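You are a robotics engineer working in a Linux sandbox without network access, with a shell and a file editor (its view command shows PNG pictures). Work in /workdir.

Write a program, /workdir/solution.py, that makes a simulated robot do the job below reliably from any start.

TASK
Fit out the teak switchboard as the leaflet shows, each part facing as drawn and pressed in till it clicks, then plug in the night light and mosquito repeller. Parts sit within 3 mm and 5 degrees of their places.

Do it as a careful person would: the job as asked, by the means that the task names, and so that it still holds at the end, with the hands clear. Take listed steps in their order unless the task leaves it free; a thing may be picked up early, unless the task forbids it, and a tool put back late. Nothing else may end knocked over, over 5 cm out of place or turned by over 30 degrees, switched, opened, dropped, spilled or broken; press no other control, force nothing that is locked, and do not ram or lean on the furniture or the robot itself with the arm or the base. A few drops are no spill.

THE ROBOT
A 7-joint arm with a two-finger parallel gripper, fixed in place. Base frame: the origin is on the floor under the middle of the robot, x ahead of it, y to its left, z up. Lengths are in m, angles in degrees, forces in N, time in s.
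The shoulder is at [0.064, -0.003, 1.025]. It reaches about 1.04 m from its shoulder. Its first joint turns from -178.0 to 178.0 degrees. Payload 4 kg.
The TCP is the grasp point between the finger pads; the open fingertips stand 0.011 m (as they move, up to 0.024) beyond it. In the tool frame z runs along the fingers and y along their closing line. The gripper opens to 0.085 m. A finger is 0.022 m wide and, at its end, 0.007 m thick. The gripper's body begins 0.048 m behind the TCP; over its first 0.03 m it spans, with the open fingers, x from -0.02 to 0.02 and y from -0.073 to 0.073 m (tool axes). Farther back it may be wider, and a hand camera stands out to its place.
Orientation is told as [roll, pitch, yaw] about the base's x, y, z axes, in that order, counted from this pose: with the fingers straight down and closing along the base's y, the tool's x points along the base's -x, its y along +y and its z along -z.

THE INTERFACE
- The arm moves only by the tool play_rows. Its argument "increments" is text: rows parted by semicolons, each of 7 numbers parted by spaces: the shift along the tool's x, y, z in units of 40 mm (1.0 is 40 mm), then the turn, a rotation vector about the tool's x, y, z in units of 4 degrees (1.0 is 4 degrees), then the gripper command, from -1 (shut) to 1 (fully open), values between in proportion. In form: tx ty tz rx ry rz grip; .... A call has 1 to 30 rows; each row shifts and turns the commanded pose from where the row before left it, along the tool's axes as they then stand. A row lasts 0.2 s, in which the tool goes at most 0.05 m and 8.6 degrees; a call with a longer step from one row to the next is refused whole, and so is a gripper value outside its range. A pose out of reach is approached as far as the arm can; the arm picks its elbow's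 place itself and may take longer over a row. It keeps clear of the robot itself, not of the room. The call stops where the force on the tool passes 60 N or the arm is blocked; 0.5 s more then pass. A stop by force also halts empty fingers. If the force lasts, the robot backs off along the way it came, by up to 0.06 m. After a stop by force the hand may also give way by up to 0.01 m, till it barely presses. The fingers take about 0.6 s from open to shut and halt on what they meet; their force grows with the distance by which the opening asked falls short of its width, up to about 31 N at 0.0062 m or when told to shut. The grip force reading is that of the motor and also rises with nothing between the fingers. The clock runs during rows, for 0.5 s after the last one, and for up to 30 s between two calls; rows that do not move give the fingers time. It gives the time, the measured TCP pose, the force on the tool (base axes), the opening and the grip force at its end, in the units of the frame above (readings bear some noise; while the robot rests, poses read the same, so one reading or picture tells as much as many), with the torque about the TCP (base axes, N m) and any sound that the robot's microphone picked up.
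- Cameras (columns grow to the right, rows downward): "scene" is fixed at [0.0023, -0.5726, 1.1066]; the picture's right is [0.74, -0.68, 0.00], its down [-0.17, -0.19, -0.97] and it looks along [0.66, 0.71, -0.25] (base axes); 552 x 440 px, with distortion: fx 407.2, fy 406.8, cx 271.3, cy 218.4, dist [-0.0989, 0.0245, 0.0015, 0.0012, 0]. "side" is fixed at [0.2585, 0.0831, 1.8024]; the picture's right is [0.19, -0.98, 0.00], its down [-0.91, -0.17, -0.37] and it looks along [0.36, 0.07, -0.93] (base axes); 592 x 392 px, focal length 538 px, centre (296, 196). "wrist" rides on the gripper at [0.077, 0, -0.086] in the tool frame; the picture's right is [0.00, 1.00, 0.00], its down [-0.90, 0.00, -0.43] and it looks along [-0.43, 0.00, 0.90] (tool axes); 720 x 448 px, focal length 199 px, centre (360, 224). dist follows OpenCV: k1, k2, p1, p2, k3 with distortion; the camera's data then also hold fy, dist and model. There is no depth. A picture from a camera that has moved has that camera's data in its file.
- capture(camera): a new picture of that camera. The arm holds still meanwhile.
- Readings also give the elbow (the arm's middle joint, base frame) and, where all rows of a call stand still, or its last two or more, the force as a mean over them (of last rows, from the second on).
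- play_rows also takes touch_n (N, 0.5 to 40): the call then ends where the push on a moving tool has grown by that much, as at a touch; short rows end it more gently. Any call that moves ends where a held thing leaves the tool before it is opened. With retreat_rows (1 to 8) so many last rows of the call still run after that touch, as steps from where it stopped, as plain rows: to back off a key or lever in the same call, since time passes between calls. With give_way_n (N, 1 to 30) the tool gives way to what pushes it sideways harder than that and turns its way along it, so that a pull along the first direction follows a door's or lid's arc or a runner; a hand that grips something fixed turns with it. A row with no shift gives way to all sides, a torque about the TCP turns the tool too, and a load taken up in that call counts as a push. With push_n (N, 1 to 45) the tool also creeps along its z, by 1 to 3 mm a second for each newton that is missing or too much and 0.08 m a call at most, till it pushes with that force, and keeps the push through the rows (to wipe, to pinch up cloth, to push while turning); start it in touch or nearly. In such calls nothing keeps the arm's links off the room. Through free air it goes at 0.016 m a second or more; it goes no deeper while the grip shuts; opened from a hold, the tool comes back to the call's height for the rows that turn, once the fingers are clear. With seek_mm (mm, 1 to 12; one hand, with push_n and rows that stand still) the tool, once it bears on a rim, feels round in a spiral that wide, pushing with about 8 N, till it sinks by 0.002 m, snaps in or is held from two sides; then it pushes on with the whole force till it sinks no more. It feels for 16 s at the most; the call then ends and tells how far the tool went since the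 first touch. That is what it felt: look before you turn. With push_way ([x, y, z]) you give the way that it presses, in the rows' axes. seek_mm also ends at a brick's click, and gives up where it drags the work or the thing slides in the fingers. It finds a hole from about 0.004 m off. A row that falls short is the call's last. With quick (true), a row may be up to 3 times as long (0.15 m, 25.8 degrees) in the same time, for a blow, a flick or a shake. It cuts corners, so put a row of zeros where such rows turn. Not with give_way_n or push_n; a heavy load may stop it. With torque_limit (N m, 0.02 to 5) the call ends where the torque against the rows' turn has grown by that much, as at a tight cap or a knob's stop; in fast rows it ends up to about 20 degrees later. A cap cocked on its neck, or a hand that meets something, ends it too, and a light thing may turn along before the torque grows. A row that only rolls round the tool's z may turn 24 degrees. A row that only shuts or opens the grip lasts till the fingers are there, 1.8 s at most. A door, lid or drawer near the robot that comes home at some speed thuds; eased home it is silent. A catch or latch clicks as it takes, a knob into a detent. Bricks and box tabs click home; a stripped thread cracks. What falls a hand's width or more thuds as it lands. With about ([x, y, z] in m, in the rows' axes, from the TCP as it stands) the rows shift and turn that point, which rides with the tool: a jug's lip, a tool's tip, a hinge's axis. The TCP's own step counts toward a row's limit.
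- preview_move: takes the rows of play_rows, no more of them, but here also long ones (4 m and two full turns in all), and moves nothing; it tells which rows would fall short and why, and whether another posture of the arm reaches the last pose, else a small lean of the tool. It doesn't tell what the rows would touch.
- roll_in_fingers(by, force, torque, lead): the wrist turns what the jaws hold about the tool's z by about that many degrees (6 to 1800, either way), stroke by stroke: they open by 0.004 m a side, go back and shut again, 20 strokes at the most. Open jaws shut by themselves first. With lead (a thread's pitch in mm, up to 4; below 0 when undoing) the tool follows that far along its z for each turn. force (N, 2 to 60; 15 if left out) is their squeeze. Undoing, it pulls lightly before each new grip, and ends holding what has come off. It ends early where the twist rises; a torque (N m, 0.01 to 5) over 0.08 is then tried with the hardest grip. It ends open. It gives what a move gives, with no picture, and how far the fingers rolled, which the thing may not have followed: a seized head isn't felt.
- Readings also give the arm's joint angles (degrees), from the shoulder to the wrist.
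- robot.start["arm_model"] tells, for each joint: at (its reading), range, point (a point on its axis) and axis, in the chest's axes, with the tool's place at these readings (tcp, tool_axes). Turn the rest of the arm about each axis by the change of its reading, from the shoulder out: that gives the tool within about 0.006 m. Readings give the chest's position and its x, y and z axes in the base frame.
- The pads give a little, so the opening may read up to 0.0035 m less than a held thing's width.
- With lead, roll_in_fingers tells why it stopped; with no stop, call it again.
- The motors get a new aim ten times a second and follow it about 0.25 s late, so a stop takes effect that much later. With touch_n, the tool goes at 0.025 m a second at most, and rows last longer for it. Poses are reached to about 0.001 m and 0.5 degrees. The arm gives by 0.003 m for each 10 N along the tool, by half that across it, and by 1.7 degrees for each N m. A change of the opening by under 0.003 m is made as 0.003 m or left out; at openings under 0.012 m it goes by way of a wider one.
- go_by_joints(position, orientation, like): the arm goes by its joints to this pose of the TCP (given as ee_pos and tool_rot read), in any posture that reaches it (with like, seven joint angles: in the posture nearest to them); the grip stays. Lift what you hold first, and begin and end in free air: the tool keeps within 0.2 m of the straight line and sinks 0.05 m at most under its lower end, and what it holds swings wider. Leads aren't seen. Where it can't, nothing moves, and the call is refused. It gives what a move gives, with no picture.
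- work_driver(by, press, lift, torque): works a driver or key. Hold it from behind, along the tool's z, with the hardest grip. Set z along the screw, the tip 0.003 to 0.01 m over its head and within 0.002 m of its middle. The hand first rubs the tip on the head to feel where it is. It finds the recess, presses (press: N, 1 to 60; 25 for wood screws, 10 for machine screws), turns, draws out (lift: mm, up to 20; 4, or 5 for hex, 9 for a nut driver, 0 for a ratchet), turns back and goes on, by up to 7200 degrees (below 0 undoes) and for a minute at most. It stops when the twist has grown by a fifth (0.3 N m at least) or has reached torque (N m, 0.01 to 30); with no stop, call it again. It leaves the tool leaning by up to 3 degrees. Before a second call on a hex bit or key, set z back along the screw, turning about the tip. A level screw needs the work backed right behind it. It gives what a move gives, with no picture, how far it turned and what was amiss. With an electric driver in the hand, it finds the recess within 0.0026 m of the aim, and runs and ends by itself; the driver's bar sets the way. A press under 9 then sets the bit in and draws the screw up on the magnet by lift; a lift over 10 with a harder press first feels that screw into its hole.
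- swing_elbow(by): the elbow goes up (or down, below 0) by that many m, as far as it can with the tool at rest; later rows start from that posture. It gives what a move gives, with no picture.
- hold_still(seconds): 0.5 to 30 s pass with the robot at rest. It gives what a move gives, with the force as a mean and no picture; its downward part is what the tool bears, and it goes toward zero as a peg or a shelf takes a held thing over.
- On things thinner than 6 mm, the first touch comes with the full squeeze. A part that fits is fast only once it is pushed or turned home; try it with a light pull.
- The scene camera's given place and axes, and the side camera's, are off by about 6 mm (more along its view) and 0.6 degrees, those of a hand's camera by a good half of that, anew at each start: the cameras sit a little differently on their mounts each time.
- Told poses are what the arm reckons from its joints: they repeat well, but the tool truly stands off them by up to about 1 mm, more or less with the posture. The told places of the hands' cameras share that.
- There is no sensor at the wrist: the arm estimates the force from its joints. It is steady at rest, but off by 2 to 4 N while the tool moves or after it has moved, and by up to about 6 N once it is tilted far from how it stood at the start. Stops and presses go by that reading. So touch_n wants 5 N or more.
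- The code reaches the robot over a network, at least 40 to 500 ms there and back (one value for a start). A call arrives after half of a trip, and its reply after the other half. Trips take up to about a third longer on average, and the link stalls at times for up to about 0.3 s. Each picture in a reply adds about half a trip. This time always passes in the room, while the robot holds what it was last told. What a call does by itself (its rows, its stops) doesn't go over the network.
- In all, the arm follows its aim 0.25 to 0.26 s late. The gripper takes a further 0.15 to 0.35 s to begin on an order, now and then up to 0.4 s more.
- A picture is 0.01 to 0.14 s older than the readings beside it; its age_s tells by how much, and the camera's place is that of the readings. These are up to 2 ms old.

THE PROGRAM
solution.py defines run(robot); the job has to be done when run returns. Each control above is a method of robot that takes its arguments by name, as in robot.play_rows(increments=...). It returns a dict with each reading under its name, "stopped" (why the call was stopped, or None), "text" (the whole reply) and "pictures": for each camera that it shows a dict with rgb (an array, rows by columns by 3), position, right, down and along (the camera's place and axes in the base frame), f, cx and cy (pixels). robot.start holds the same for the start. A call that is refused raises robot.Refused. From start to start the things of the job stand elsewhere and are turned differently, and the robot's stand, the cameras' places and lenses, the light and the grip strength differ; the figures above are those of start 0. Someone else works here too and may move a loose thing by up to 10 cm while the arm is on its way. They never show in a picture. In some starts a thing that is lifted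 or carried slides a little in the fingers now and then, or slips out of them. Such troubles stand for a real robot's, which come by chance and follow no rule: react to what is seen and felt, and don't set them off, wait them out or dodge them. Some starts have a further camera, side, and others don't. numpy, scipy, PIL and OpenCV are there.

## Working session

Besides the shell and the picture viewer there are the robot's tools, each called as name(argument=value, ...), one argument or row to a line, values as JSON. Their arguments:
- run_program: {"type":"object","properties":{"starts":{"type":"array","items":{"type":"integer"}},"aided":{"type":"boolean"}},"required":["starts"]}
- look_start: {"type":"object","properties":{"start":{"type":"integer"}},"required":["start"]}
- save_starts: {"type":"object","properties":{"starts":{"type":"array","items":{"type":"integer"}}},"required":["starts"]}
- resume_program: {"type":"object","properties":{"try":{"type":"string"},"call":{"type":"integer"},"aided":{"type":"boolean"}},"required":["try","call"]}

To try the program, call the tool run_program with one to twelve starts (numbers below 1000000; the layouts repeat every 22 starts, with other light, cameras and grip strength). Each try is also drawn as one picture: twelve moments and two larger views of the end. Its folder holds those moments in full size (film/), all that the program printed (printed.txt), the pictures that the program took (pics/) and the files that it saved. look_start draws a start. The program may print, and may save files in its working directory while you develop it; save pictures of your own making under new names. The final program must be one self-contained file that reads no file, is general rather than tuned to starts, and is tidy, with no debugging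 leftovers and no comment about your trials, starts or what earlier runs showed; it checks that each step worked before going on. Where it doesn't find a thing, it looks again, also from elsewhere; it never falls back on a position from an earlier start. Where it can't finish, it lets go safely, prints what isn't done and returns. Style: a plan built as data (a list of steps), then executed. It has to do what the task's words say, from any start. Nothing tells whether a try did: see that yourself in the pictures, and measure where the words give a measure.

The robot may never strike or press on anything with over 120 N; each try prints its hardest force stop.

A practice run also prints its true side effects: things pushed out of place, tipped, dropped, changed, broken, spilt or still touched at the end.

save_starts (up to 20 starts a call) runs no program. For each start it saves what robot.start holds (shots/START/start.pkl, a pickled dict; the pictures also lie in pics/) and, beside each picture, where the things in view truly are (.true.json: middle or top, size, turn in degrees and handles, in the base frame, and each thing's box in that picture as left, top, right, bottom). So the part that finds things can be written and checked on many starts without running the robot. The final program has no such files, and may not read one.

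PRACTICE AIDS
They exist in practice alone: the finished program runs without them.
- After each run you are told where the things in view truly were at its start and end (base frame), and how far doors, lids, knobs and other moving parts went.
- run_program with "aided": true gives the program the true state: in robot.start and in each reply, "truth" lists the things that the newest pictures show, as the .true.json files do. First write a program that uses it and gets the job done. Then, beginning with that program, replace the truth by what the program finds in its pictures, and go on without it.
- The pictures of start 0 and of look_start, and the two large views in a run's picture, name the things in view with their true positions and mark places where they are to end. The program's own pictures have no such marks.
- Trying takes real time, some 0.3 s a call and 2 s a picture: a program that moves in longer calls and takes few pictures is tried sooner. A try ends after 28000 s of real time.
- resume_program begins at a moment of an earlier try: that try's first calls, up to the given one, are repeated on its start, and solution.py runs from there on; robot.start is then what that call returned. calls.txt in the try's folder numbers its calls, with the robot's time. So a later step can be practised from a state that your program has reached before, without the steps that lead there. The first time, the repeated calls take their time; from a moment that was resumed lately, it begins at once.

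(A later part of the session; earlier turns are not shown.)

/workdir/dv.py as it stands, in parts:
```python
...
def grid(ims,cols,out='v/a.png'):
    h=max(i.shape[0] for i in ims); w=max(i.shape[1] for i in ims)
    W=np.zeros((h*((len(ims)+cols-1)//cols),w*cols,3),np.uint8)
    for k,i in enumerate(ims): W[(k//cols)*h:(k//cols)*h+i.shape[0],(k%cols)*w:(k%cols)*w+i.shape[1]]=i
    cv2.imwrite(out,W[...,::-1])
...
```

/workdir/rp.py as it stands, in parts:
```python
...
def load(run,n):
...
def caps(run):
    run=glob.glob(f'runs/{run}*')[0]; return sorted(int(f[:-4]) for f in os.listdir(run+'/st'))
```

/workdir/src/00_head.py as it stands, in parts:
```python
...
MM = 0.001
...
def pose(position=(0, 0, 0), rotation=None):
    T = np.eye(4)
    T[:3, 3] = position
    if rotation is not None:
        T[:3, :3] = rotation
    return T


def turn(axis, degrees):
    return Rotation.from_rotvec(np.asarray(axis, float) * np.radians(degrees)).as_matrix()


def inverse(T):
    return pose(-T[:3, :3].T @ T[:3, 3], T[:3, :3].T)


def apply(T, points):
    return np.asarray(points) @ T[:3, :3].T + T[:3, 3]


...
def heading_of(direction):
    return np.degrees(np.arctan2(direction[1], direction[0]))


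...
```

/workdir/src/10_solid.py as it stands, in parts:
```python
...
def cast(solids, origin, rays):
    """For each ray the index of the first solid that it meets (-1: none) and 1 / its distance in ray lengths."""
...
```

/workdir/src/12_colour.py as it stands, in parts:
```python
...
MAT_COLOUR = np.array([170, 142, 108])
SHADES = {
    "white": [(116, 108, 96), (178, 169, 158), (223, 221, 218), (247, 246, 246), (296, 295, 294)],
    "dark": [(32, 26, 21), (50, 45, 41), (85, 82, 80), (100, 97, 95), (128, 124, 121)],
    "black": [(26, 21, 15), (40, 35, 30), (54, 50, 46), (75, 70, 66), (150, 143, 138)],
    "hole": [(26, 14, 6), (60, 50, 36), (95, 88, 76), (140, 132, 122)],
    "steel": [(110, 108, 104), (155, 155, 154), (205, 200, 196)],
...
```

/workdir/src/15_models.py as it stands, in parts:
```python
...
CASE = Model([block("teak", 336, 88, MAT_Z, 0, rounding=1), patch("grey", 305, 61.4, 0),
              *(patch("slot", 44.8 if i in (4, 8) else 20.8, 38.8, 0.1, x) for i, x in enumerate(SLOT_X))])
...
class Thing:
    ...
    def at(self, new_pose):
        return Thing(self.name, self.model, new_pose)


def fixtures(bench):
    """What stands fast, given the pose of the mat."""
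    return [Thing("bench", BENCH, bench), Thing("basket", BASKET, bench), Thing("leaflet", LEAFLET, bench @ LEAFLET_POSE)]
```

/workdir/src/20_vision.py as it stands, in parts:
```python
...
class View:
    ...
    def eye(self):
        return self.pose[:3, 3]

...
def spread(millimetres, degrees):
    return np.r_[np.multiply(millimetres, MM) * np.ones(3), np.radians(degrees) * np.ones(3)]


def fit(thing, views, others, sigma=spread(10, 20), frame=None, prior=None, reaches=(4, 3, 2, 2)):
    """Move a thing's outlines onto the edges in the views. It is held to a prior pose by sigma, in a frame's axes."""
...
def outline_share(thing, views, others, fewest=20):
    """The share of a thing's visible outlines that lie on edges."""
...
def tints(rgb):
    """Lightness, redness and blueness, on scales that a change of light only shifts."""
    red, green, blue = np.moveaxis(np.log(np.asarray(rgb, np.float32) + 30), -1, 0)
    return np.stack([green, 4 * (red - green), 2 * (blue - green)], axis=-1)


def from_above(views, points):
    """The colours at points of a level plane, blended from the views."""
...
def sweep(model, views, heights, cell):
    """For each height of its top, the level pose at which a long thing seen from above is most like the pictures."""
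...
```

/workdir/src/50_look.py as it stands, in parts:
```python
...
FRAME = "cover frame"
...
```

```bash
cd /workdir; ls runs | tail; grep -n "" runs/016_start22/log.txt | tail -45 | cut -c1-220
```

```text
010_start22
011_start33
012_start33
013_start26
013_start33
014_start26
015_start26
016_start22
016_start26
016_start33
240: 645  1489 touch 1.4
241: 652  1503 touch 1.2
242: 653  1503     board True [-0.9  0.3  0.1]
243: 653  1503       off [0.2 0.1 0.4] 0.9
244: 653  1503 FITTED cover frame ERR [ 1.   0.6 -0.6] tilt 0.0/0 yaw -89.8/90.0 real 1094 cpu 228 pics 151
245: 665  1530     lead inf share 0.94
246: 665  1530 inspect regulator cap [ 425. -120.  -36.] moved [ 18.8 179.2] ERR [ 0.8 -0.1 -1.9] tilt 0.3/0 yaw -25.5/-176.0 True
247: 665  1530 plan 6.4 w 26 c 3.2 y [ 0. -1.  0.] 0 > 0 final [-0.  0.  0.] ptilt 0
248: 671  1546 picked 26.0 refit [-0.1 -0.   0.1  0.   0.2 -1.6] short [ 0.   0.  -0.6]
249: 675  1552     held d [ 0.4 -0.  -1.1] [-0.3 -3.7 -0.1] true d [ 0.3  0.3 -3.5] sh 0.89 ERR [ 0.4 -0.  -2.4] tilt 3.9/0 yaw -89.7/98.0
250: 675  1552     board True [-0.9  0.3  0.1]
251: 677  1555     held d [ 0.4 -0.  -1. ] [-0.3 -4.4 -0.1] true d [ 0.   0.9 -2.9] sh 0.91 ERR [ 1.  -0.5 -1.9] tilt 0.8/4 yaw -90.0/98.0
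252: 677  1555     board True [-0.8  0.3  0.1]
253: 678  1558       off [-0.  0.  1.] 0.0
254: 678  1558       off [-0.1  0.5  0. ] 0.5
255: 680  1562 let go [-12.1   0.5  16.    0.3  -0.3  -0.2] False
256: 685  1573   heard snap
257: 686  1574 touch 0.9
258: 687  1574     board True [-1.1  0.1  0.1]
259: 687  1574       off [ 1.  -0.1  1.4] 3.0
260: 687  1574 FITTED regulator cap ERR [ 0.8  0.8 -0.6] tilt 0.0/0 yaw -89.9/99.0 real 1130 cpu 230 pics 158
261: 688  1576 TROUBLE there is no room to take a close look
262: 688  1576 TROUBLE there is no room to take a close look
263: 688  1576 TROUBLE there is no room to take a close look
264: 708  1608     board True [-0.6  0.5 -0. ]
265: 708  1608 survey 3 3
266: 708  1608 TROUBLE there is no room to take a close look
267: 708  1608 TROUBLE there is no room to take a close look
268: 708  1608 TROUBLE there is no room to take a close look
269: 728  1639     board True [-0.3  0.4 -0. ]
270: 728  1639 survey 3 3
271: 728  1639 TROUBLE there is no room to take a close look
272: 728  1639 TROUBLE there is no room to take a close look
273: 728  1639 TROUBLE there is no room to take a close look
274: 748  1670     board True [-0.6  0.4  0. ]
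275: 748  1670 survey 3 3
276: 748  1670 TROUBLE there is no room to take a close look
277: 748  1670 TROUBLE there is no room to take a close look
278: 748  1670 TROUBLE there is no room to take a close look
279: 768  1701     board True [-0.7  0.4 -0. ]
280: 768  1701 survey 3 3
281: 768  1701 TROUBLE there is no room to take a close look
282: 768  1701 TROUBLE there is no room to take a close look
283: 768  1701 TROUBLE the fuse carrier could not be fitted
284: 769  1704 END real 1206 cpu 235 pics 198
```

```bash
cd /workdir && cat t23.py dv.py lib.py | head -90; awk '$1>=555 && $1<=640' runs/016_start26/log.txt | cut -c1-200 | head -70
```

```text
from rp import *
ims=[]
for a in sys.argv[1:]:
    if '_' in a: run=a; continue
    L,v=load(run,int(a))
    th=L.held.at(v.tool@L.held.pose) if L.held else L.loose[0]
    if L.held:
        th,sh=fit_held([th.at(v.tool@inverse(L.grasp[0])),th],v); v.hand=[]; print(a,round(sh,2))
    if th.name==FRAME: ims.append(overlay(v,[th],[],th.middle*0+v.tool[:3,3]+0.07*v.tool[:3,0],200,1.24))
    else: ims.append(overlay(v,[th],[] if L.held else L.things(th),th.middle,62,4))
dv.grid(ims,3)
import pickle,numpy as np,cv2
def load(run):
    return {n:(p,r) for n,p,r in pickle.load(open(f'runs/{run}/shots.pkl','rb'))}
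def proj(p,P):
    d=np.asarray(P)-p['position']; z=d@p['along']
    return np.stack([d@p['right']/z*p['f']+p['cx'],d@p['down']/z*p['f']+p['cy']],-1)
def crop(p,P,half=60,sc=3):
    u,v=proj(p,P); M=np.array([[sc,0,sc*(half-u)],[0,sc,sc*(half-v)]])
    return cv2.warpAffine(p['rgb'],M,(2*half*sc,2*half*sc),flags=cv2.INTER_CUBIC)
def grid(ims,cols,out='v/a.png'):
    h=max(i.shape[0] for i in ims); w=max(i.shape[1] for i in ims)
    W=np.zeros((h*((len(ims)+cols-1)//cols),w*cols,3),np.uint8)
    for k,i in enumerate(ims): W[(k//cols)*h:(k//cols)*h+i.shape[0],(k%cols)*w:(k%cols)*w+i.shape[1]]=i
    cv2.imwrite(out,W[...,::-1])
def look(p,P,half=0.04,n=230):
    "virtual camera aimed at P"
    P=np.asarray(P,float); d=P-p['position']; D=np.linalg.norm(d); a=d/D
    r=np.cross(a,[0,0,1.]); r=r/np.linalg.norm(r) if np.linalg.norm(r)>.05 else p['right']-a*(p['right']@a); r/=np.linalg.norm(r); dn=np.cross(a,r)
    t=(np.arange(n)-n/2)/(n/2)*half
    Q=P+t[None,:,None]*r+t[:,None,None]*dn
    uv=proj(p,Q).astype('f')
    return cv2.remap(p['rgb'],uv[...,0],uv[...,1],cv2.INTER_CUBIC)
def truths(S):
    T={}
    for n,(p,r) in S.items():
        for t in r.get('truth',[]): T[(t['name'],round(t['centre'][0],2),round(t['centre'][1],2))]=t
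    return list(T.values())
def target(S,n):
    p,r=S[n]; c=[t for t in truths(S) if t['name'].startswith(n.split('_')[0].rstrip('0123456789'))]
    q=p['position']+p['along']*0.12
    return min(c,key=lambda t:np.linalg.norm(np.array(t['centre'])-q))
def ortho(p,o,ex,ey,w,h,res):
    U,V=np.meshgrid(np.arange(-w,w,res),np.arange(h,-h,-res))
    uv=proj(p,np.asarray(o)+U[...,None]*np.asarray(ex)+V[...,None]*np.asarray(ey)).astype('f')
    return cv2.remap(p['rgb'],uv[...,0],uv[...,1],cv2.INTER_CUBIC)
import glob,pickle,time,sys,json
import dv
for f in sorted(glob.glob('/workdir/src/[0-9]*.py')): exec(compile(open(f).read(),f,'exec'))
np.set_printoptions(suppress=True,linewidth=170)
NAME={'rocker module':'rocker','fuse module':'fuse module','indicator module':'indicator','fan regulator module':'fan regulator','two-pin module':'two-pin socket','three-pin module':'three-pin socket','cover frame':'cover frame','porcelain fuse carrier':'fuse carrier','regulator cap':'regulator cap','night light':'night light','mosquito repeller':'mosquito repeller'}
MOUNT=pose([0.077,0,-0.086],np.c_[[0,1,0],[-0.9021,0,-0.4314],[-0.4314,0,0.9021]])
_s=pickle.load(open('/workdir/shots/0/start.pkl','rb')); CAM0=Camera(_s['pictures']['wrist'],read_pose(_s))
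def views_of(run):
    S=dv.load(run); V={}
    for n,(p,r) in S.items():
        if 'dist' in p: continue
        V[n]=View(CAM0,p,told_pose(p)@inverse(CAM0.place),r.get('opening',0.085))
    return V,dv.truths(S)
import os
def setup(run):
    V,T=views_of(run); fr=[t for t in T if t['name']=='cover frame'][0]
    B=pose(fr['centre'],turn(Z,fr['yaw']))@pose([0,0.13,0.03]); case=Thing('case',CASE,B)
    cv=[v for n,v in V.items() if n.startswith('case') or n.startswith('sv')]
    cam=copy(CAM0); cam.balance(cv,[case,Thing('bench',BENCH,B)])
    for v in cv: v.correct(cam)
    f=f'runs/{run}/cal.pkl'
    if not os.path.exists(f):
        case,H,_=calibrate(case,cv,0.791); pickle.dump((case.pose,H),open(f,'wb'))
    B,H=pickle.load(open(f,'rb')); case=case.at(B); cam.error=H; cam.doubt=1.2
    known=[case,*fixtures(B),Thing('cover frame',MODELS['cover frame'],B@pose([0,-0.13,-0.036]))]
    for v in V.values(): v.correct(cam)
    return V,T,known,H
def overlay(v,things,others=(),centre=None,half=60,sc=3):
    if centre is None: M=np.array([[sc,0,0],[0,sc,0.]]); size=tuple(int(x) for x in v.size*sc)
    else: u=v.project(centre); M=np.array([[sc,0,sc*(half-u[0])],[0,sc,sc*(half-u[1])]]); size=(int(2*half*sc),)*2
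    im=cv2.warpAffine(v.rgb,M,size,flags=cv2.INTER_CUBIC).clip(0,255).astype('u1')
    for t in things:
        for q in outline(t,v,[o for o in [*things,*others] if o is not t])[1]@M[:,:2].T+M[:,2]: cv2.circle(im,(int(round(q[0])),int(round(q[1]))),1 if sc>2.5 else 0,(0,255,255),-1)
    return im
def tw(T): return (to_twist(T)*[1e3,1e3,1e3,57.3,57.3,57.3]).round(2)
ALL=['rocker']*4+[n for n in MODELS if n not in('rocker','cover frame')]
def told_pose(picture):
    u, _, vt = np.linalg.svd(np.c_[picture["right"], picture["down"], picture["along"]])
    return pose(picture["position"], u @ vt)
 558  1288     held d [ 4.6  0.1 -5.5] [ -0.2 -20.7   0. ] true d [ 0.  -0.1 -0.7] sh 0.89 ERR [ 4.6 -0.1  4.9] tilt 20.6/2 yaw -89.6/-110.0
 558  1288     board True [ 0.6 -1.8  0.5]
 558  1288 TROUBLE the regulator cap has shifted too far in the fingers
 561  1298     held d [ 4.2  0.  -4.8] [ -0.4 -20.5   0.1] true d [ 0.5 -0.1 -0.7] sh 0.88 ERR [1.1 1.9 5. ] tilt 1.4/21 yaw -29.4/-49.0
 564  1304 let go [417.9 -84.8 -34.4  -0.8  -1.2  60.2] False
 576  1329     lead inf share 0.82
 576  1329 inspect regulator cap [417. -81. -35.] moved [10.2  1.4] ERR [-0.1 -0.1 -0.4] tilt 0.2/0 yaw -29.2/-52.0 True
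 576  1329 plan 6.2 w 26 c 2.8 y [ 0. -1.  0.] 0 > 0 final [0. 0. 0.] ptilt 0
 582  1343 picked 25.5 refit [-0.1  0.   0.  -0.3  0.3 -0.9] short [-0.1  0.   0. ]
 585  1348     held d [-2.   0.1  2.2] [ 0.6 -2.   0.2] true d [ 0.5  0.2 -0.9] sh 0.97 ERR [ 0.   2.5 -3.1] tilt 2.1/1 yaw -89.5/-110.0
 585  1348     board True [ 0.2 -1.9  0.5]
 587  1351     held d [-2.1  0.   2.3] [ 0.5 -0.9  0. ] true d [ 0.3 -0.3 -0.7] sh 0.93 ERR [-0.4  2.3 -3.1] tilt 1.2/2 yaw -89.6/-110.0
 587  1351     board True [ 0.3 -1.9  0.5]
 588  1354   heard snap
 588  1354       off [0. 0. 0.] 0.0
 588  1354       off [-1.3  0.   1.7] 0.2
 591  1360 let go [-13.6   0.4  10.6   0.3   0.4   0.2] True
 591  1360       off [-1.6  0.4 -5.4] 0.5
 592  1360     board True [ 0.6 -1.7  0.5]
 592  1360       off [-1.5  0.2 -3.6] 3.2
 592  1360 TROUBLE the regulator cap does not sit right
 599  1376     lead inf share 0.8
 599  1376 inspect regulator cap [-11.  -2.  25.] moved [ 6.2 98. ] ERR [-0.2 -0.4  0.4] tilt 0.4/0 yaw 8.7/-109.0 True
 599  1376       off [0.1 0.1 0.5] 8.2
 599  1376 plan 5.7 w 26 c 2.8 y [ 1. -0.  0.] 0 > 0 final [0. 0. 0.] ptilt 0
 605  1390   heard pop
 605  1390 picked 26.0 refit [-0.  -0.1 -0.  -0.5  0.1  6.3] short [ 0.1  0.  -0.3]
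 607  1395     held d [-0.9 -0.   1.4] [1.4 9.1 0. ] true d [ 0.5 -0.1 -0.4] sh 0.9 ERR [-1.4 -0.1 -1.8] tilt 9.6/12 yaw -89.3/151.0
 607  1395     board True [ 0.7 -3.2  0.7]
 611  1403     held d [-1.3  0.3 -0. ] [ 1.4 28.   0.1] true d [-0.2  0.3 -2. ] sh 0.87 ERR [-1.3  0.  -1.8] tilt 19.8/22 yaw -89.6/157.0
 611  1403     board False [ 0.7 -3.2  0.7]
 611  1403 TROUBLE the switchboard is not where it was
 615  1412     held d [ 6.  -0.5  2.8] [-0.4  2.4 -0.1] true d [ 1.7  1.  -6.3] sh 0.2 ERR [  0.8   1.  -10.1] tilt 25.3/71 yaw -149.7/73.0
 618  1417 let go [-202.2 -132.5  -23.8  -23.8   12.1  -59.6] True
 639  1450     board False [ 0.7 -3.2  0.7]
 639  1450 TROUBLE the switchboard is out of sight
```

```bash
cd /workdir && export OMP_NUM_THREADS=1 OPENBLAS_NUM_THREADS=1 && cat > t24.py <<'E'
from rp import *
run='016_start26'; cs=[c for c in caps(run) if 619<c<=639]; print(cs)
LV=[load(run,c) for c in cs]; L=LV[-1][0]; views=[v for _,v in LV]
print([ (t['name'],t['centre'],t['yaw'],t['tilt']) for t in L.truth if 'teak' in t['name']], L.board.pose[:3,3])
dv.grid([cv2.resize(v.rgb.astype('u1'),(480,299)) for v in views[1:3]+views[6:8]],2)
E
python3 t24.py
```

```text
[621, 623, 625, 627, 629, 631, 633, 635, 637, 639]
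[('teak switch case', [0.642, 0.156, 0.769], -92.0, 0)] [0.6641545  0.08960293 0.79096914]
```

View /workdir/v/a.png

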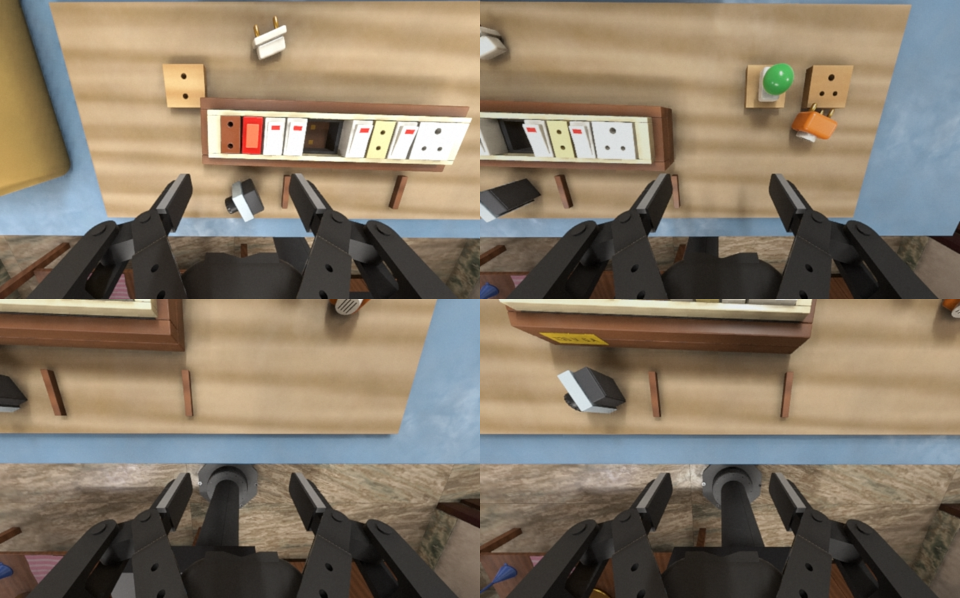

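```bash
cd /workdir && export OMP_NUM_THREADS=1 OPENBLAS_NUM_THREADS=1 && cat >> t24.py <<'E'
for model in (L.board.model,CASE):
  c=sweep(model,views,[L.board.pose[2,3]],4*MM); print(c[0][:3,3],heading_of(c[0][:3,0]))
  for way in (0,180):
    f=fit(L.board.at(c[0]@pose(rotation=turn(Z,way))),views,fixtures(L.bench),spread((15,15,.15),(.05,.05,6)),reaches=(8,6,4,3,2,2))
    print(f.pose[:3,3],heading_of(f.pose[:3,0]),outline_share(f,views,fixtures(L.bench),200),[round(outline_share(f,[v],fixtures(L.bench)),2) for v in views])
E
python3 t24.py
```

```text
[621, 623, 625, 627, 629, 631, 633, 635, 637, 639]
[('teak switch case', [0.642, 0.156, 0.769], -92.0, 0)] [0.6641545  0.08960293 0.79096914]
[0.75831665 0.26597838 0.79096914] 1.814653027701093
[0.75752298 0.26159624 0.79113947] -1.1926155038451927 0.17055879899916598 [np.float64(0.14), np.float64(0.13), np.float64(0.14), np.float64(0.0), np.float64(0.0), np.float64(0.0), np.float64(0.0), np.float64(0.43), np.float64(0.4), np.float64(0.41)]
[0.75784974 0.2604899  0.79082851] 178.7248847355846 0.17170445004198154 [np.float64(0.14), np.float64(0.14), np.float64(0.11), np.float64(0.0), np.float64(0.0), np.float64(0.0), np.float64(0.0), np.float64(0.44), np.float64(0.39), np.float64(0.4)]
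[ 0.42559492 -0.08133077  0.79096914] 165.3031549954162
[ 0.42398465 -0.07943126  0.79109271] 165.89411182379723 0.09343479030260131 [np.float64(0.05), np.float64(0.16), np.float64(0.06), np.float64(0.23), np.float64(0.04), np.float64(0.08), np.float64(0.09), np.float64(0.08), np.float64(0.23), np.float64(0.0)]
[ 0.42461085 -0.07947251  0.79113498] -14.236067894530859 0.10384827840176764 [np.float64(0.05), np.float64(0.19), np.float64(0.07), np.float64(0.22), np.float64(0.02), np.float64(0.1), np.float64(0.1), np.float64(0.1), np.float64(0.22), np.float64(0.05)]
```

```bash
cd /workdir && export OMP_NUM_THREADS=1 OPENBLAS_NUM_THREADS=1 && cat > t24.py <<'E'
from rp import *
run='016_start26'; cs=[c for c in caps(run) if 619<c<=639]
LV=[load(run,c) for c in cs]; L=LV[-1][0]; views=[v for _,v in LV]
cell=4*MM; n=int(.55/cell); centre=np.mean([view.eye[:2] for view in views], axis=0)
x, y = np.meshgrid(*[np.arange(-n, n + 1) * cell] * 2)
im=from_above(views, np.stack([x + centre[0], y + centre[1], 0 * x + .791], -1)); print(centre,im.dtype)
dv.grid([cv2.resize(im.clip(0,255).astype('u1'),None,fx=1.6,fy=1.6)],1)
E
python3 t24.py
```

```text
[0.57737753 0.04013543] float64
```

View /workdir/v/a.png

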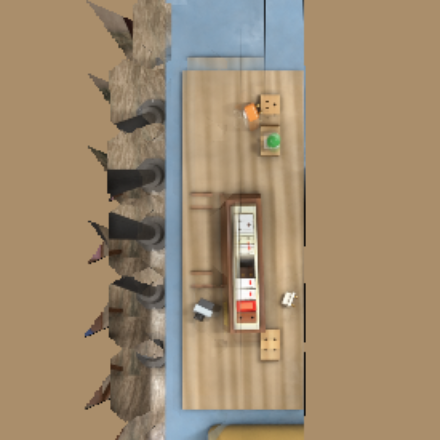

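```bash
cd /workdir && export OMP_NUM_THREADS=1 OPENBLAS_NUM_THREADS=1 && cat >> t24.py <<'E'
model=L.board.model
half = np.ceil((model.high[:2] + 0.02) / cell).astype(int)
xx, yy = np.meshgrid(*[np.arange(-3 * n - 1, 3 * n + 2) * cell / 3 for n in half])
index = cast(model.solids, 10 * Z, np.c_[xx.ravel(), yy.ravel(), np.full(xx.size, -10.0)])[0].reshape(xx.shape)
shades = np.array([np.median(SHADES[solid.colour], axis=0) for solid in model.solids] + [MAT_COLOUR])
plan = cv2.resize(tints(shades)[index], tuple(2 * half + 1), interpolation=cv2.INTER_AREA)
pic=tints(im); grain = np.random.default_rng(0).normal(0, 0.05, (*x.shape, 3)).astype(np.float32)
for h in (2,88,90,92,268,270,272):
    t=cv2.warpAffine(pic, cv2.getRotationMatrix2D((n, n), h, 1), x.shape, borderValue=tints(MAT_COLOUR).tolist())
    print(h,cv2.minMaxLoc(cv2.matchTemplate(t + grain, plan, cv2.TM_CCOEFF_NORMED))[1::2])
E
python3 t24.py
```

```text
[0.57737753 0.04013543] float64
2 (0.4299262464046478, (137, 176))
88 (0.3554518520832062, (170, 106))
90 (0.3373122215270996, (170, 104))
92 (0.33478933572769165, (169, 102))
268 (0.6835662722587585, (61, 136))
270 (0.6373991370201111, (62, 137))
272 (0.5865981578826904, (62, 139))
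```

```bash
cd /workdir && export OMP_NUM_THREADS=1 OPENBLAS_NUM_THREADS=1 && cat > t25.py <<'E'
from rp import *
KEY={'cover frame':'cover','regulator cap':'regulator cap'}
for run in sys.argv[1:]:
  for c in caps(run):
    d=pickle.load(open(f'runs/{run}/st/{c:04d}.pkl','rb'))[0]
    if not d['held'] or d['held'][0] not in KEY: continue
    L,v=load(run,c); prior=L.held.at(v.tool@inverse(L.grasp[0]))
    t=[t for t in L.truth if t['name'].startswith(KEY[prior.name])]; b=[t for t in L.truth if t['name'].startswith('teak')]
    if not t: continue
    t=t[0]; off=apply(L.board.pose,CASE.middle)-b[0]['centre'] if b else 0
    v.hand=[]; out=''
    def e(th): return f"{((th.middle-t['centre']-off)@v.tool[:3,:3]*1e3).round(1)} {np.degrees(np.arccos(min(1,th.pose[2,2]))):.1f}"
    for sg in ((.3,.3,3),(.12,.12,3),(.05,.05,3)):
        f=fit(prior,[v],[],spread(sg,(.5,4,.5) if prior.name==FRAME else sg[0]*2),reaches=(5,4,3,2,2)); out+=f' | {e(f)} s{outline_share(f,[v],[]):.2f}'
    print(run[-2:],c,prior.name[:5],'tilt',t['tilt'],'prior',e(prior),out)
E
python3 t25.py 016_start33 016_start26 016_start22
```

```text
33 482 cover tilt 6 prior [ 0.2  0.2 -6.2] 0.2  | [0.3 0.1 0.7] 5.1 s0.79 | [-0.3  0.1  0.7] 5.1 s0.79 | [-0.3  0.1  0.7] 5.0 s0.79
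33 484 cover tilt 1 prior [-0.3  0.8 -6.6] 4.8  | [-0.9  0.7  0.3] 0.3 s0.86 | [-0.9  0.7  0.3] 0.3 s0.85 | [-0.9  0.7  0.2] 0.3 s0.85
33 488 cover tilt 1 prior [-0.8  0.6 -6.2] 4.8  | [-2.7  0.5  0.8] 0.4 s0.86 | [-1.4  0.5  0.7] 0.4 s0.79 | [-1.3  0.6  0.7] 0.5 s0.79
33 490 cover tilt 0 prior [-0.1  0.8 -6.7] 5.1  | [-0.6  0.8  0.1] 0.1 s0.79 | [-0.7  0.8  0.1] 0.1 s0.79 | [-0.7  0.8  0.1] 0.1 s0.79
33 534 cover tilt 0 prior [-0.3  0.3  0.7] 0.3  | [0.3 0.1 0.4] 0.4 s0.82 | [-0.   0.2  0.4] 0.3 s0.78 | [-0.3  0.2  0.3] 0.4 s0.75
33 538 cover tilt 0 prior [-0.1  0.3  1.4] 0.2  | [0.5 0.2 0.8] 0.4 s0.81 | [0.2 0.2 0.8] 0.4 s0.81 | [-0.1  0.3  0.8] 0.4 s0.74
33 540 cover tilt 1 prior [-0.3  0.8  0.8] 0.4  | [0.3 0.7 0.2] 0.3 s0.82 | [0.  0.8 0.2] 0.3 s0.81 | [-0.3  0.8  0.2] 0.3 s0.75
33 542 cover tilt 1 prior [0.1 0.3 1.6] 0.4  | [0.7 0.2 1. ] 0.2 s0.82 | [0.5 0.2 1.1] 0.2 s0.81 | [0.2 0.3 1.1] 0.1 s0.74
33 582 regul tilt 0 prior [-0.3  0.3  1.8] 0.2  | [-1.7  0.2  3.4] 0.4 s0.92 | [-0.7  0.2  2.2] 0.3 s0.81 | [-0.4  0.3  2. ] 0.2 s0.83
33 585 regul tilt 4 prior [0.7 1.2 1.2] 3.9  | [-0.6  1.1  3. ] 4.2 s0.97 | [0.4 1.1 2. ] 4.0 s0.95 | [0.7 1.1 1.7] 3.9 s0.90
33 605 regul tilt 2 prior [-1.   0.3  2.2] 0.4  | [-2.   0.1  3.2] 0.5 s0.75 | [-1.2  0.2  2.4] 0.4 s0.80 | [-1.   0.3  2.1] 0.4 s0.79
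33 609 regul tilt 2 prior [0.2 0.1 1.5] 0.8  | [-0.8 -0.1  2.3] 0.3 s0.76 | [-0.1  0.1  1.5] 0.8 s0.74 | [0.1 0.1 1.2] 0.8 s0.75
33 613 regul tilt 0 prior [ 0.1 -0.2  1.6] 5.2  | [-1.4 -0.1  2. ] 5.7 s0.79 | [-0.2 -0.1  0.7] 5.3 s0.70 | [ 0.  -0.1  0.5] 5.3 s0.56
33 616 regul tilt 1 prior [ 0.2 -0.   2.5] 2.1  | [-1.1  0.   2.8] 2.4 s0.79 | [-0.1  0.   1.7] 2.1 s0.75 | [ 0.1 -0.1  1.5] 2.1 s0.74
33 619 regul tilt 0 prior [-0.2 -0.2  3.4] 1.5  | [-1.5 -0.3  2.9] 1.9 s0.70 | [-0.5 -0.2  1.9] 1.6 s0.66 | [-0.3 -0.2  1.6] 1.5 s0.66
33 623 regul tilt 1 prior [-0.6 -0.2  3.2] 2.5  | [-2.  -0.4  2.5] 3.1 s0.68 | [-0.9 -0.3  1.5] 2.7 s0.66 | [-0.7 -0.2  1.3] 2.6 s0.60
33 625 regul tilt 1 prior [0.1 0.2 3.3] 2.7  | [-1.4  0.1  2.8] 3.1 s0.75 | [-0.2  0.1  1.7] 2.8 s0.71 | [0.  0.1 1.5] 2.7 s0.64
33 628 regul tilt 0 prior [-0.4  0.   2.6] 2.4  | [-1.7 -0.1  1.9] 2.8 s0.78 | [-0.7 -0.1  0.9] 2.5 s0.74 | [-0.4 -0.   0.6] 2.4 s0.68
33 632 regul tilt 0 prior [0.  0.3 2.5] 4.1  | [-1.4  0.3  1.7] 4.6 s0.76 | [-0.2  0.2  0.5] 4.2 s0.74 | [-0.   0.2  0.3] 4.1 s0.61
33 635 regul tilt 0 prior [1.3 0.9 2.7] 4.1  | [-0.1  0.8  1.9] 4.6 s0.75 | [1.  0.7 0.8] 4.2 s0.71 | [1.2 0.8 0.6] 4.1 s0.62
33 639 regul tilt 3 prior [ 0.7 -0.2  2.9] 0.7  | [-0.8 -0.3  2.3] 1.2 s0.72 | [ 0.3 -0.2  1.1] 0.8 s0.66 | [ 0.6 -0.2  0.8] 0.7 s0.58
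33 642 regul tilt 0 prior [0.9 0.4 2.6] 2.9  | [-0.5  0.4  1.9] 3.5 s0.78 | [0.6 0.4 0.7] 3.0 s0.73 | [0.8 0.4 0.5] 2.9 s0.66
33 645 regul tilt 0 prior [1.2 0.3 2.6] 2.9  | [-0.1  0.2  1.8] 3.4 s0.82 | [0.9 0.2 0.7] 3.0 s0.73 | [1.2 0.2 0.5] 2.9 s0.68
33 649 regul tilt 3 prior [ 1.  -0.   2.5] 1.1  | [-0.5  0.1  1.6] 1.7 s0.79 | [0.7 0.1 0.4] 1.2 s0.64 | [0.9 0.  0.2] 1.1 s0.55
33 652 regul tilt 4 prior [ 1.1 -0.2  3.4] 1.7  | [-0.5 -0.3  2.5] 2.2 s0.71 | [ 0.9 -0.3  1.2] 1.8 s0.53 | [ 1.1 -0.3  1. ] 1.7 s0.53
33 656 regul tilt 0 prior [0.7 0.6 2.8] 5.1  | [-0.9  0.5  1.9] 5.6 s0.72 | [0.4 0.5 0.7] 5.2 s0.61 | [0.7 0.5 0.4] 5.1 s0.55
33 659 regul tilt 0 prior [1.3 0.5 2.7] 5.2  | [-0.4  0.6  1.9] 5.9 s0.78 | [1.  0.5 0.6] 5.3 s0.55 | [1.2 0.5 0.4] 5.2 s0.57
33 663 regul tilt 2 prior [ 0.7 -0.   3.4] 3.5  | [-1.1 -0.   2.8] 4.2 s0.75 | [ 0.4 -0.1  1.3] 3.6 s0.53 | [ 0.7 -0.   1.1] 3.6 s0.52
33 666 regul tilt 2 prior [1.4 0.4 2.9] 3.0  | [-0.3  0.4  2.1] 3.5 s0.78 | [1.1 0.3 0.8] 3.1 s0.55 | [1.3 0.4 0.6] 3.0 s0.52
33 670 regul tilt 2 prior [1.1 0.7 3.3] 3.3  | [-0.4  0.5  2.3] 3.8 s0.78 | [0.8 0.5 1.2] 3.4 s0.64 | [1.1 0.6 1. ] 3.3 s0.57
33 674 regul tilt 0 prior [1.2 0.5 2.8] 3.7  | [-0.1  0.3  1.6] 4.0 s0.79 | [1.  0.4 0.6] 3.8 s0.75 | [1.2 0.5 0.4] 3.7 s0.66
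33 678 regul tilt 1 prior [0.5 0.5 3.1] 4.7  | [-1.1  0.6  2.4] 5.3 s0.76 | [0.2 0.4 1.1] 4.8 s0.61 | [0.4 0.5 0.9] 4.7 s0.55
33 685 regul tilt 2 prior [169.1 -95.5  12.9] 4.2  | [167.9 -95.8  10.4] 4.6 s0.88 | [168.8 -95.8   9.5] 4.3 s0.88 | [169.1 -95.6   9.2] 4.2 s0.81
33 704 regul tilt 1 prior [-169.8   93.     0.3] 0.2  | [-170.9   92.9    2.3] 0.4 s0.81 | [-170.1   92.8    1.3] 0.3 s0.76 | [-169.9   93.     1. ] 0.2 s0.71
33 706 regul tilt 20 prior [  12.6 -193.     4.7] 19.7  | [  11.2 -193.2    6.9] 20.0 s0.85 | [  12.3 -193.1    5.7] 19.7 s0.72 | [  12.6 -193.     5.3] 19.7 s0.61
26 514 cover tilt 1 prior [ 2.  -0.4  0.7] 0.2  | [ 0.9 -0.4  0.4] 0.6 s0.85 | [ 1.8 -0.4  0.4] 0.4 s0.69 | [ 2.  -0.4  0.4] 0.4 s0.70
26 516 cover tilt 0 prior [1.  0.2 0.8] 0.9  | [-0.1  0.2  0.4] 0.5 s0.85 | [0.9 0.1 0.3] 0.8 s0.70 | [1.  0.2 0.3] 0.7 s0.70
26 558 regul tilt 2 prior [-0.4  0.   0.7] 0.1  | [-1.   0.1  1.5] 0.4 s0.91 | [-0.6  0.2  0.9] 0.2 s0.88 | [-0.4  0.1  0.7] 0.1 s0.86
26 561 regul tilt 21 prior [-0.5 -0.7  0.8] 19.3  | [-1.5 -0.6  2.3] 19.8 s0.86 | [-0.9 -0.6  1.5] 19.4 s0.87 | [-0.6 -0.6  1.2] 19.3 s0.89
26 585 regul tilt 1 prior [-0.8  0.5  1. ] 0.1  | [-2.2  0.6  2.2] 0.9 s0.91 | [-1.2  0.6  1.2] 0.3 s0.88 | [-0.9  0.5  0.9] 0.1 s0.90
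26 587 regul tilt 2 prior [-0.2  0.8  0.8] 2.2  | [-1.6  0.8  2.1] 2.7 s0.93 | [-0.5  0.7  1.2] 2.4 s0.92 | [-0.3  0.7  0.9] 2.3 s0.91
26 607 regul tilt 12 prior [-2.2  0.8  0.5] 0.4  | [-2.7  0.8  1.8] 1.1 s0.90 | [-2.3  0.8  1.4] 0.6 s0.89 | [-2.2  0.8  1.3] 0.5 s0.86
26 611 regul tilt 22 prior [ 3.5 -0.6 -2.4] 8.3  | [ 3.8 -0.5 -0.8] 8.3 s0.62 | [ 3.5 -0.5 -0.4] 8.3 s0.65 | [ 3.5 -0.6 -0.4] 8.3 s0.62
26 615 regul tilt 71 prior [-62.5 -15.1  37.9] 27.7  | [-62.7 -15.   34.2] 27.8 s0.18 | [-62.6 -15.1  34.2] 27.7 s0.18 | [-62.5 -15.1  34.2] 27.7 s0.18
22 624 cover tilt 1 prior [0.6 1.2 0.5] 0.3  | [ 1.2  0.8 -0. ] 1.4 s0.74 | [1.  1.  0.1] 1.3 s0.72 | [ 0.8  1.2 -0.1] 1.2 s0.71
22 627 cover tilt 1 prior [0.4 0.3 0.3] 1.6  | [ 0.9 -0.1  0.1] 0.3 s0.80 | [0.8 0.  0. ] 0.3 s0.79 | [ 0.6  0.2 -0.1] 0.2 s0.76
22 675 regul tilt 0 prior [0.3 0.7 2.9] 0.2  | [0.2 0.6 2.2] 0.4 s0.91 | [0.3 0.7 2.1] 0.2 s0.92 | [0.3 0.7 2.1] 0.2 s0.92
22 677 regul tilt 4 prior [0.6 0.1 2.4] 3.6  | [0.5 0.1 1.8] 3.5 s0.89 | [0.6 0.1 1.7] 3.6 s0.89 | [0.6 0.1 1.6] 3.6 s0.91
```

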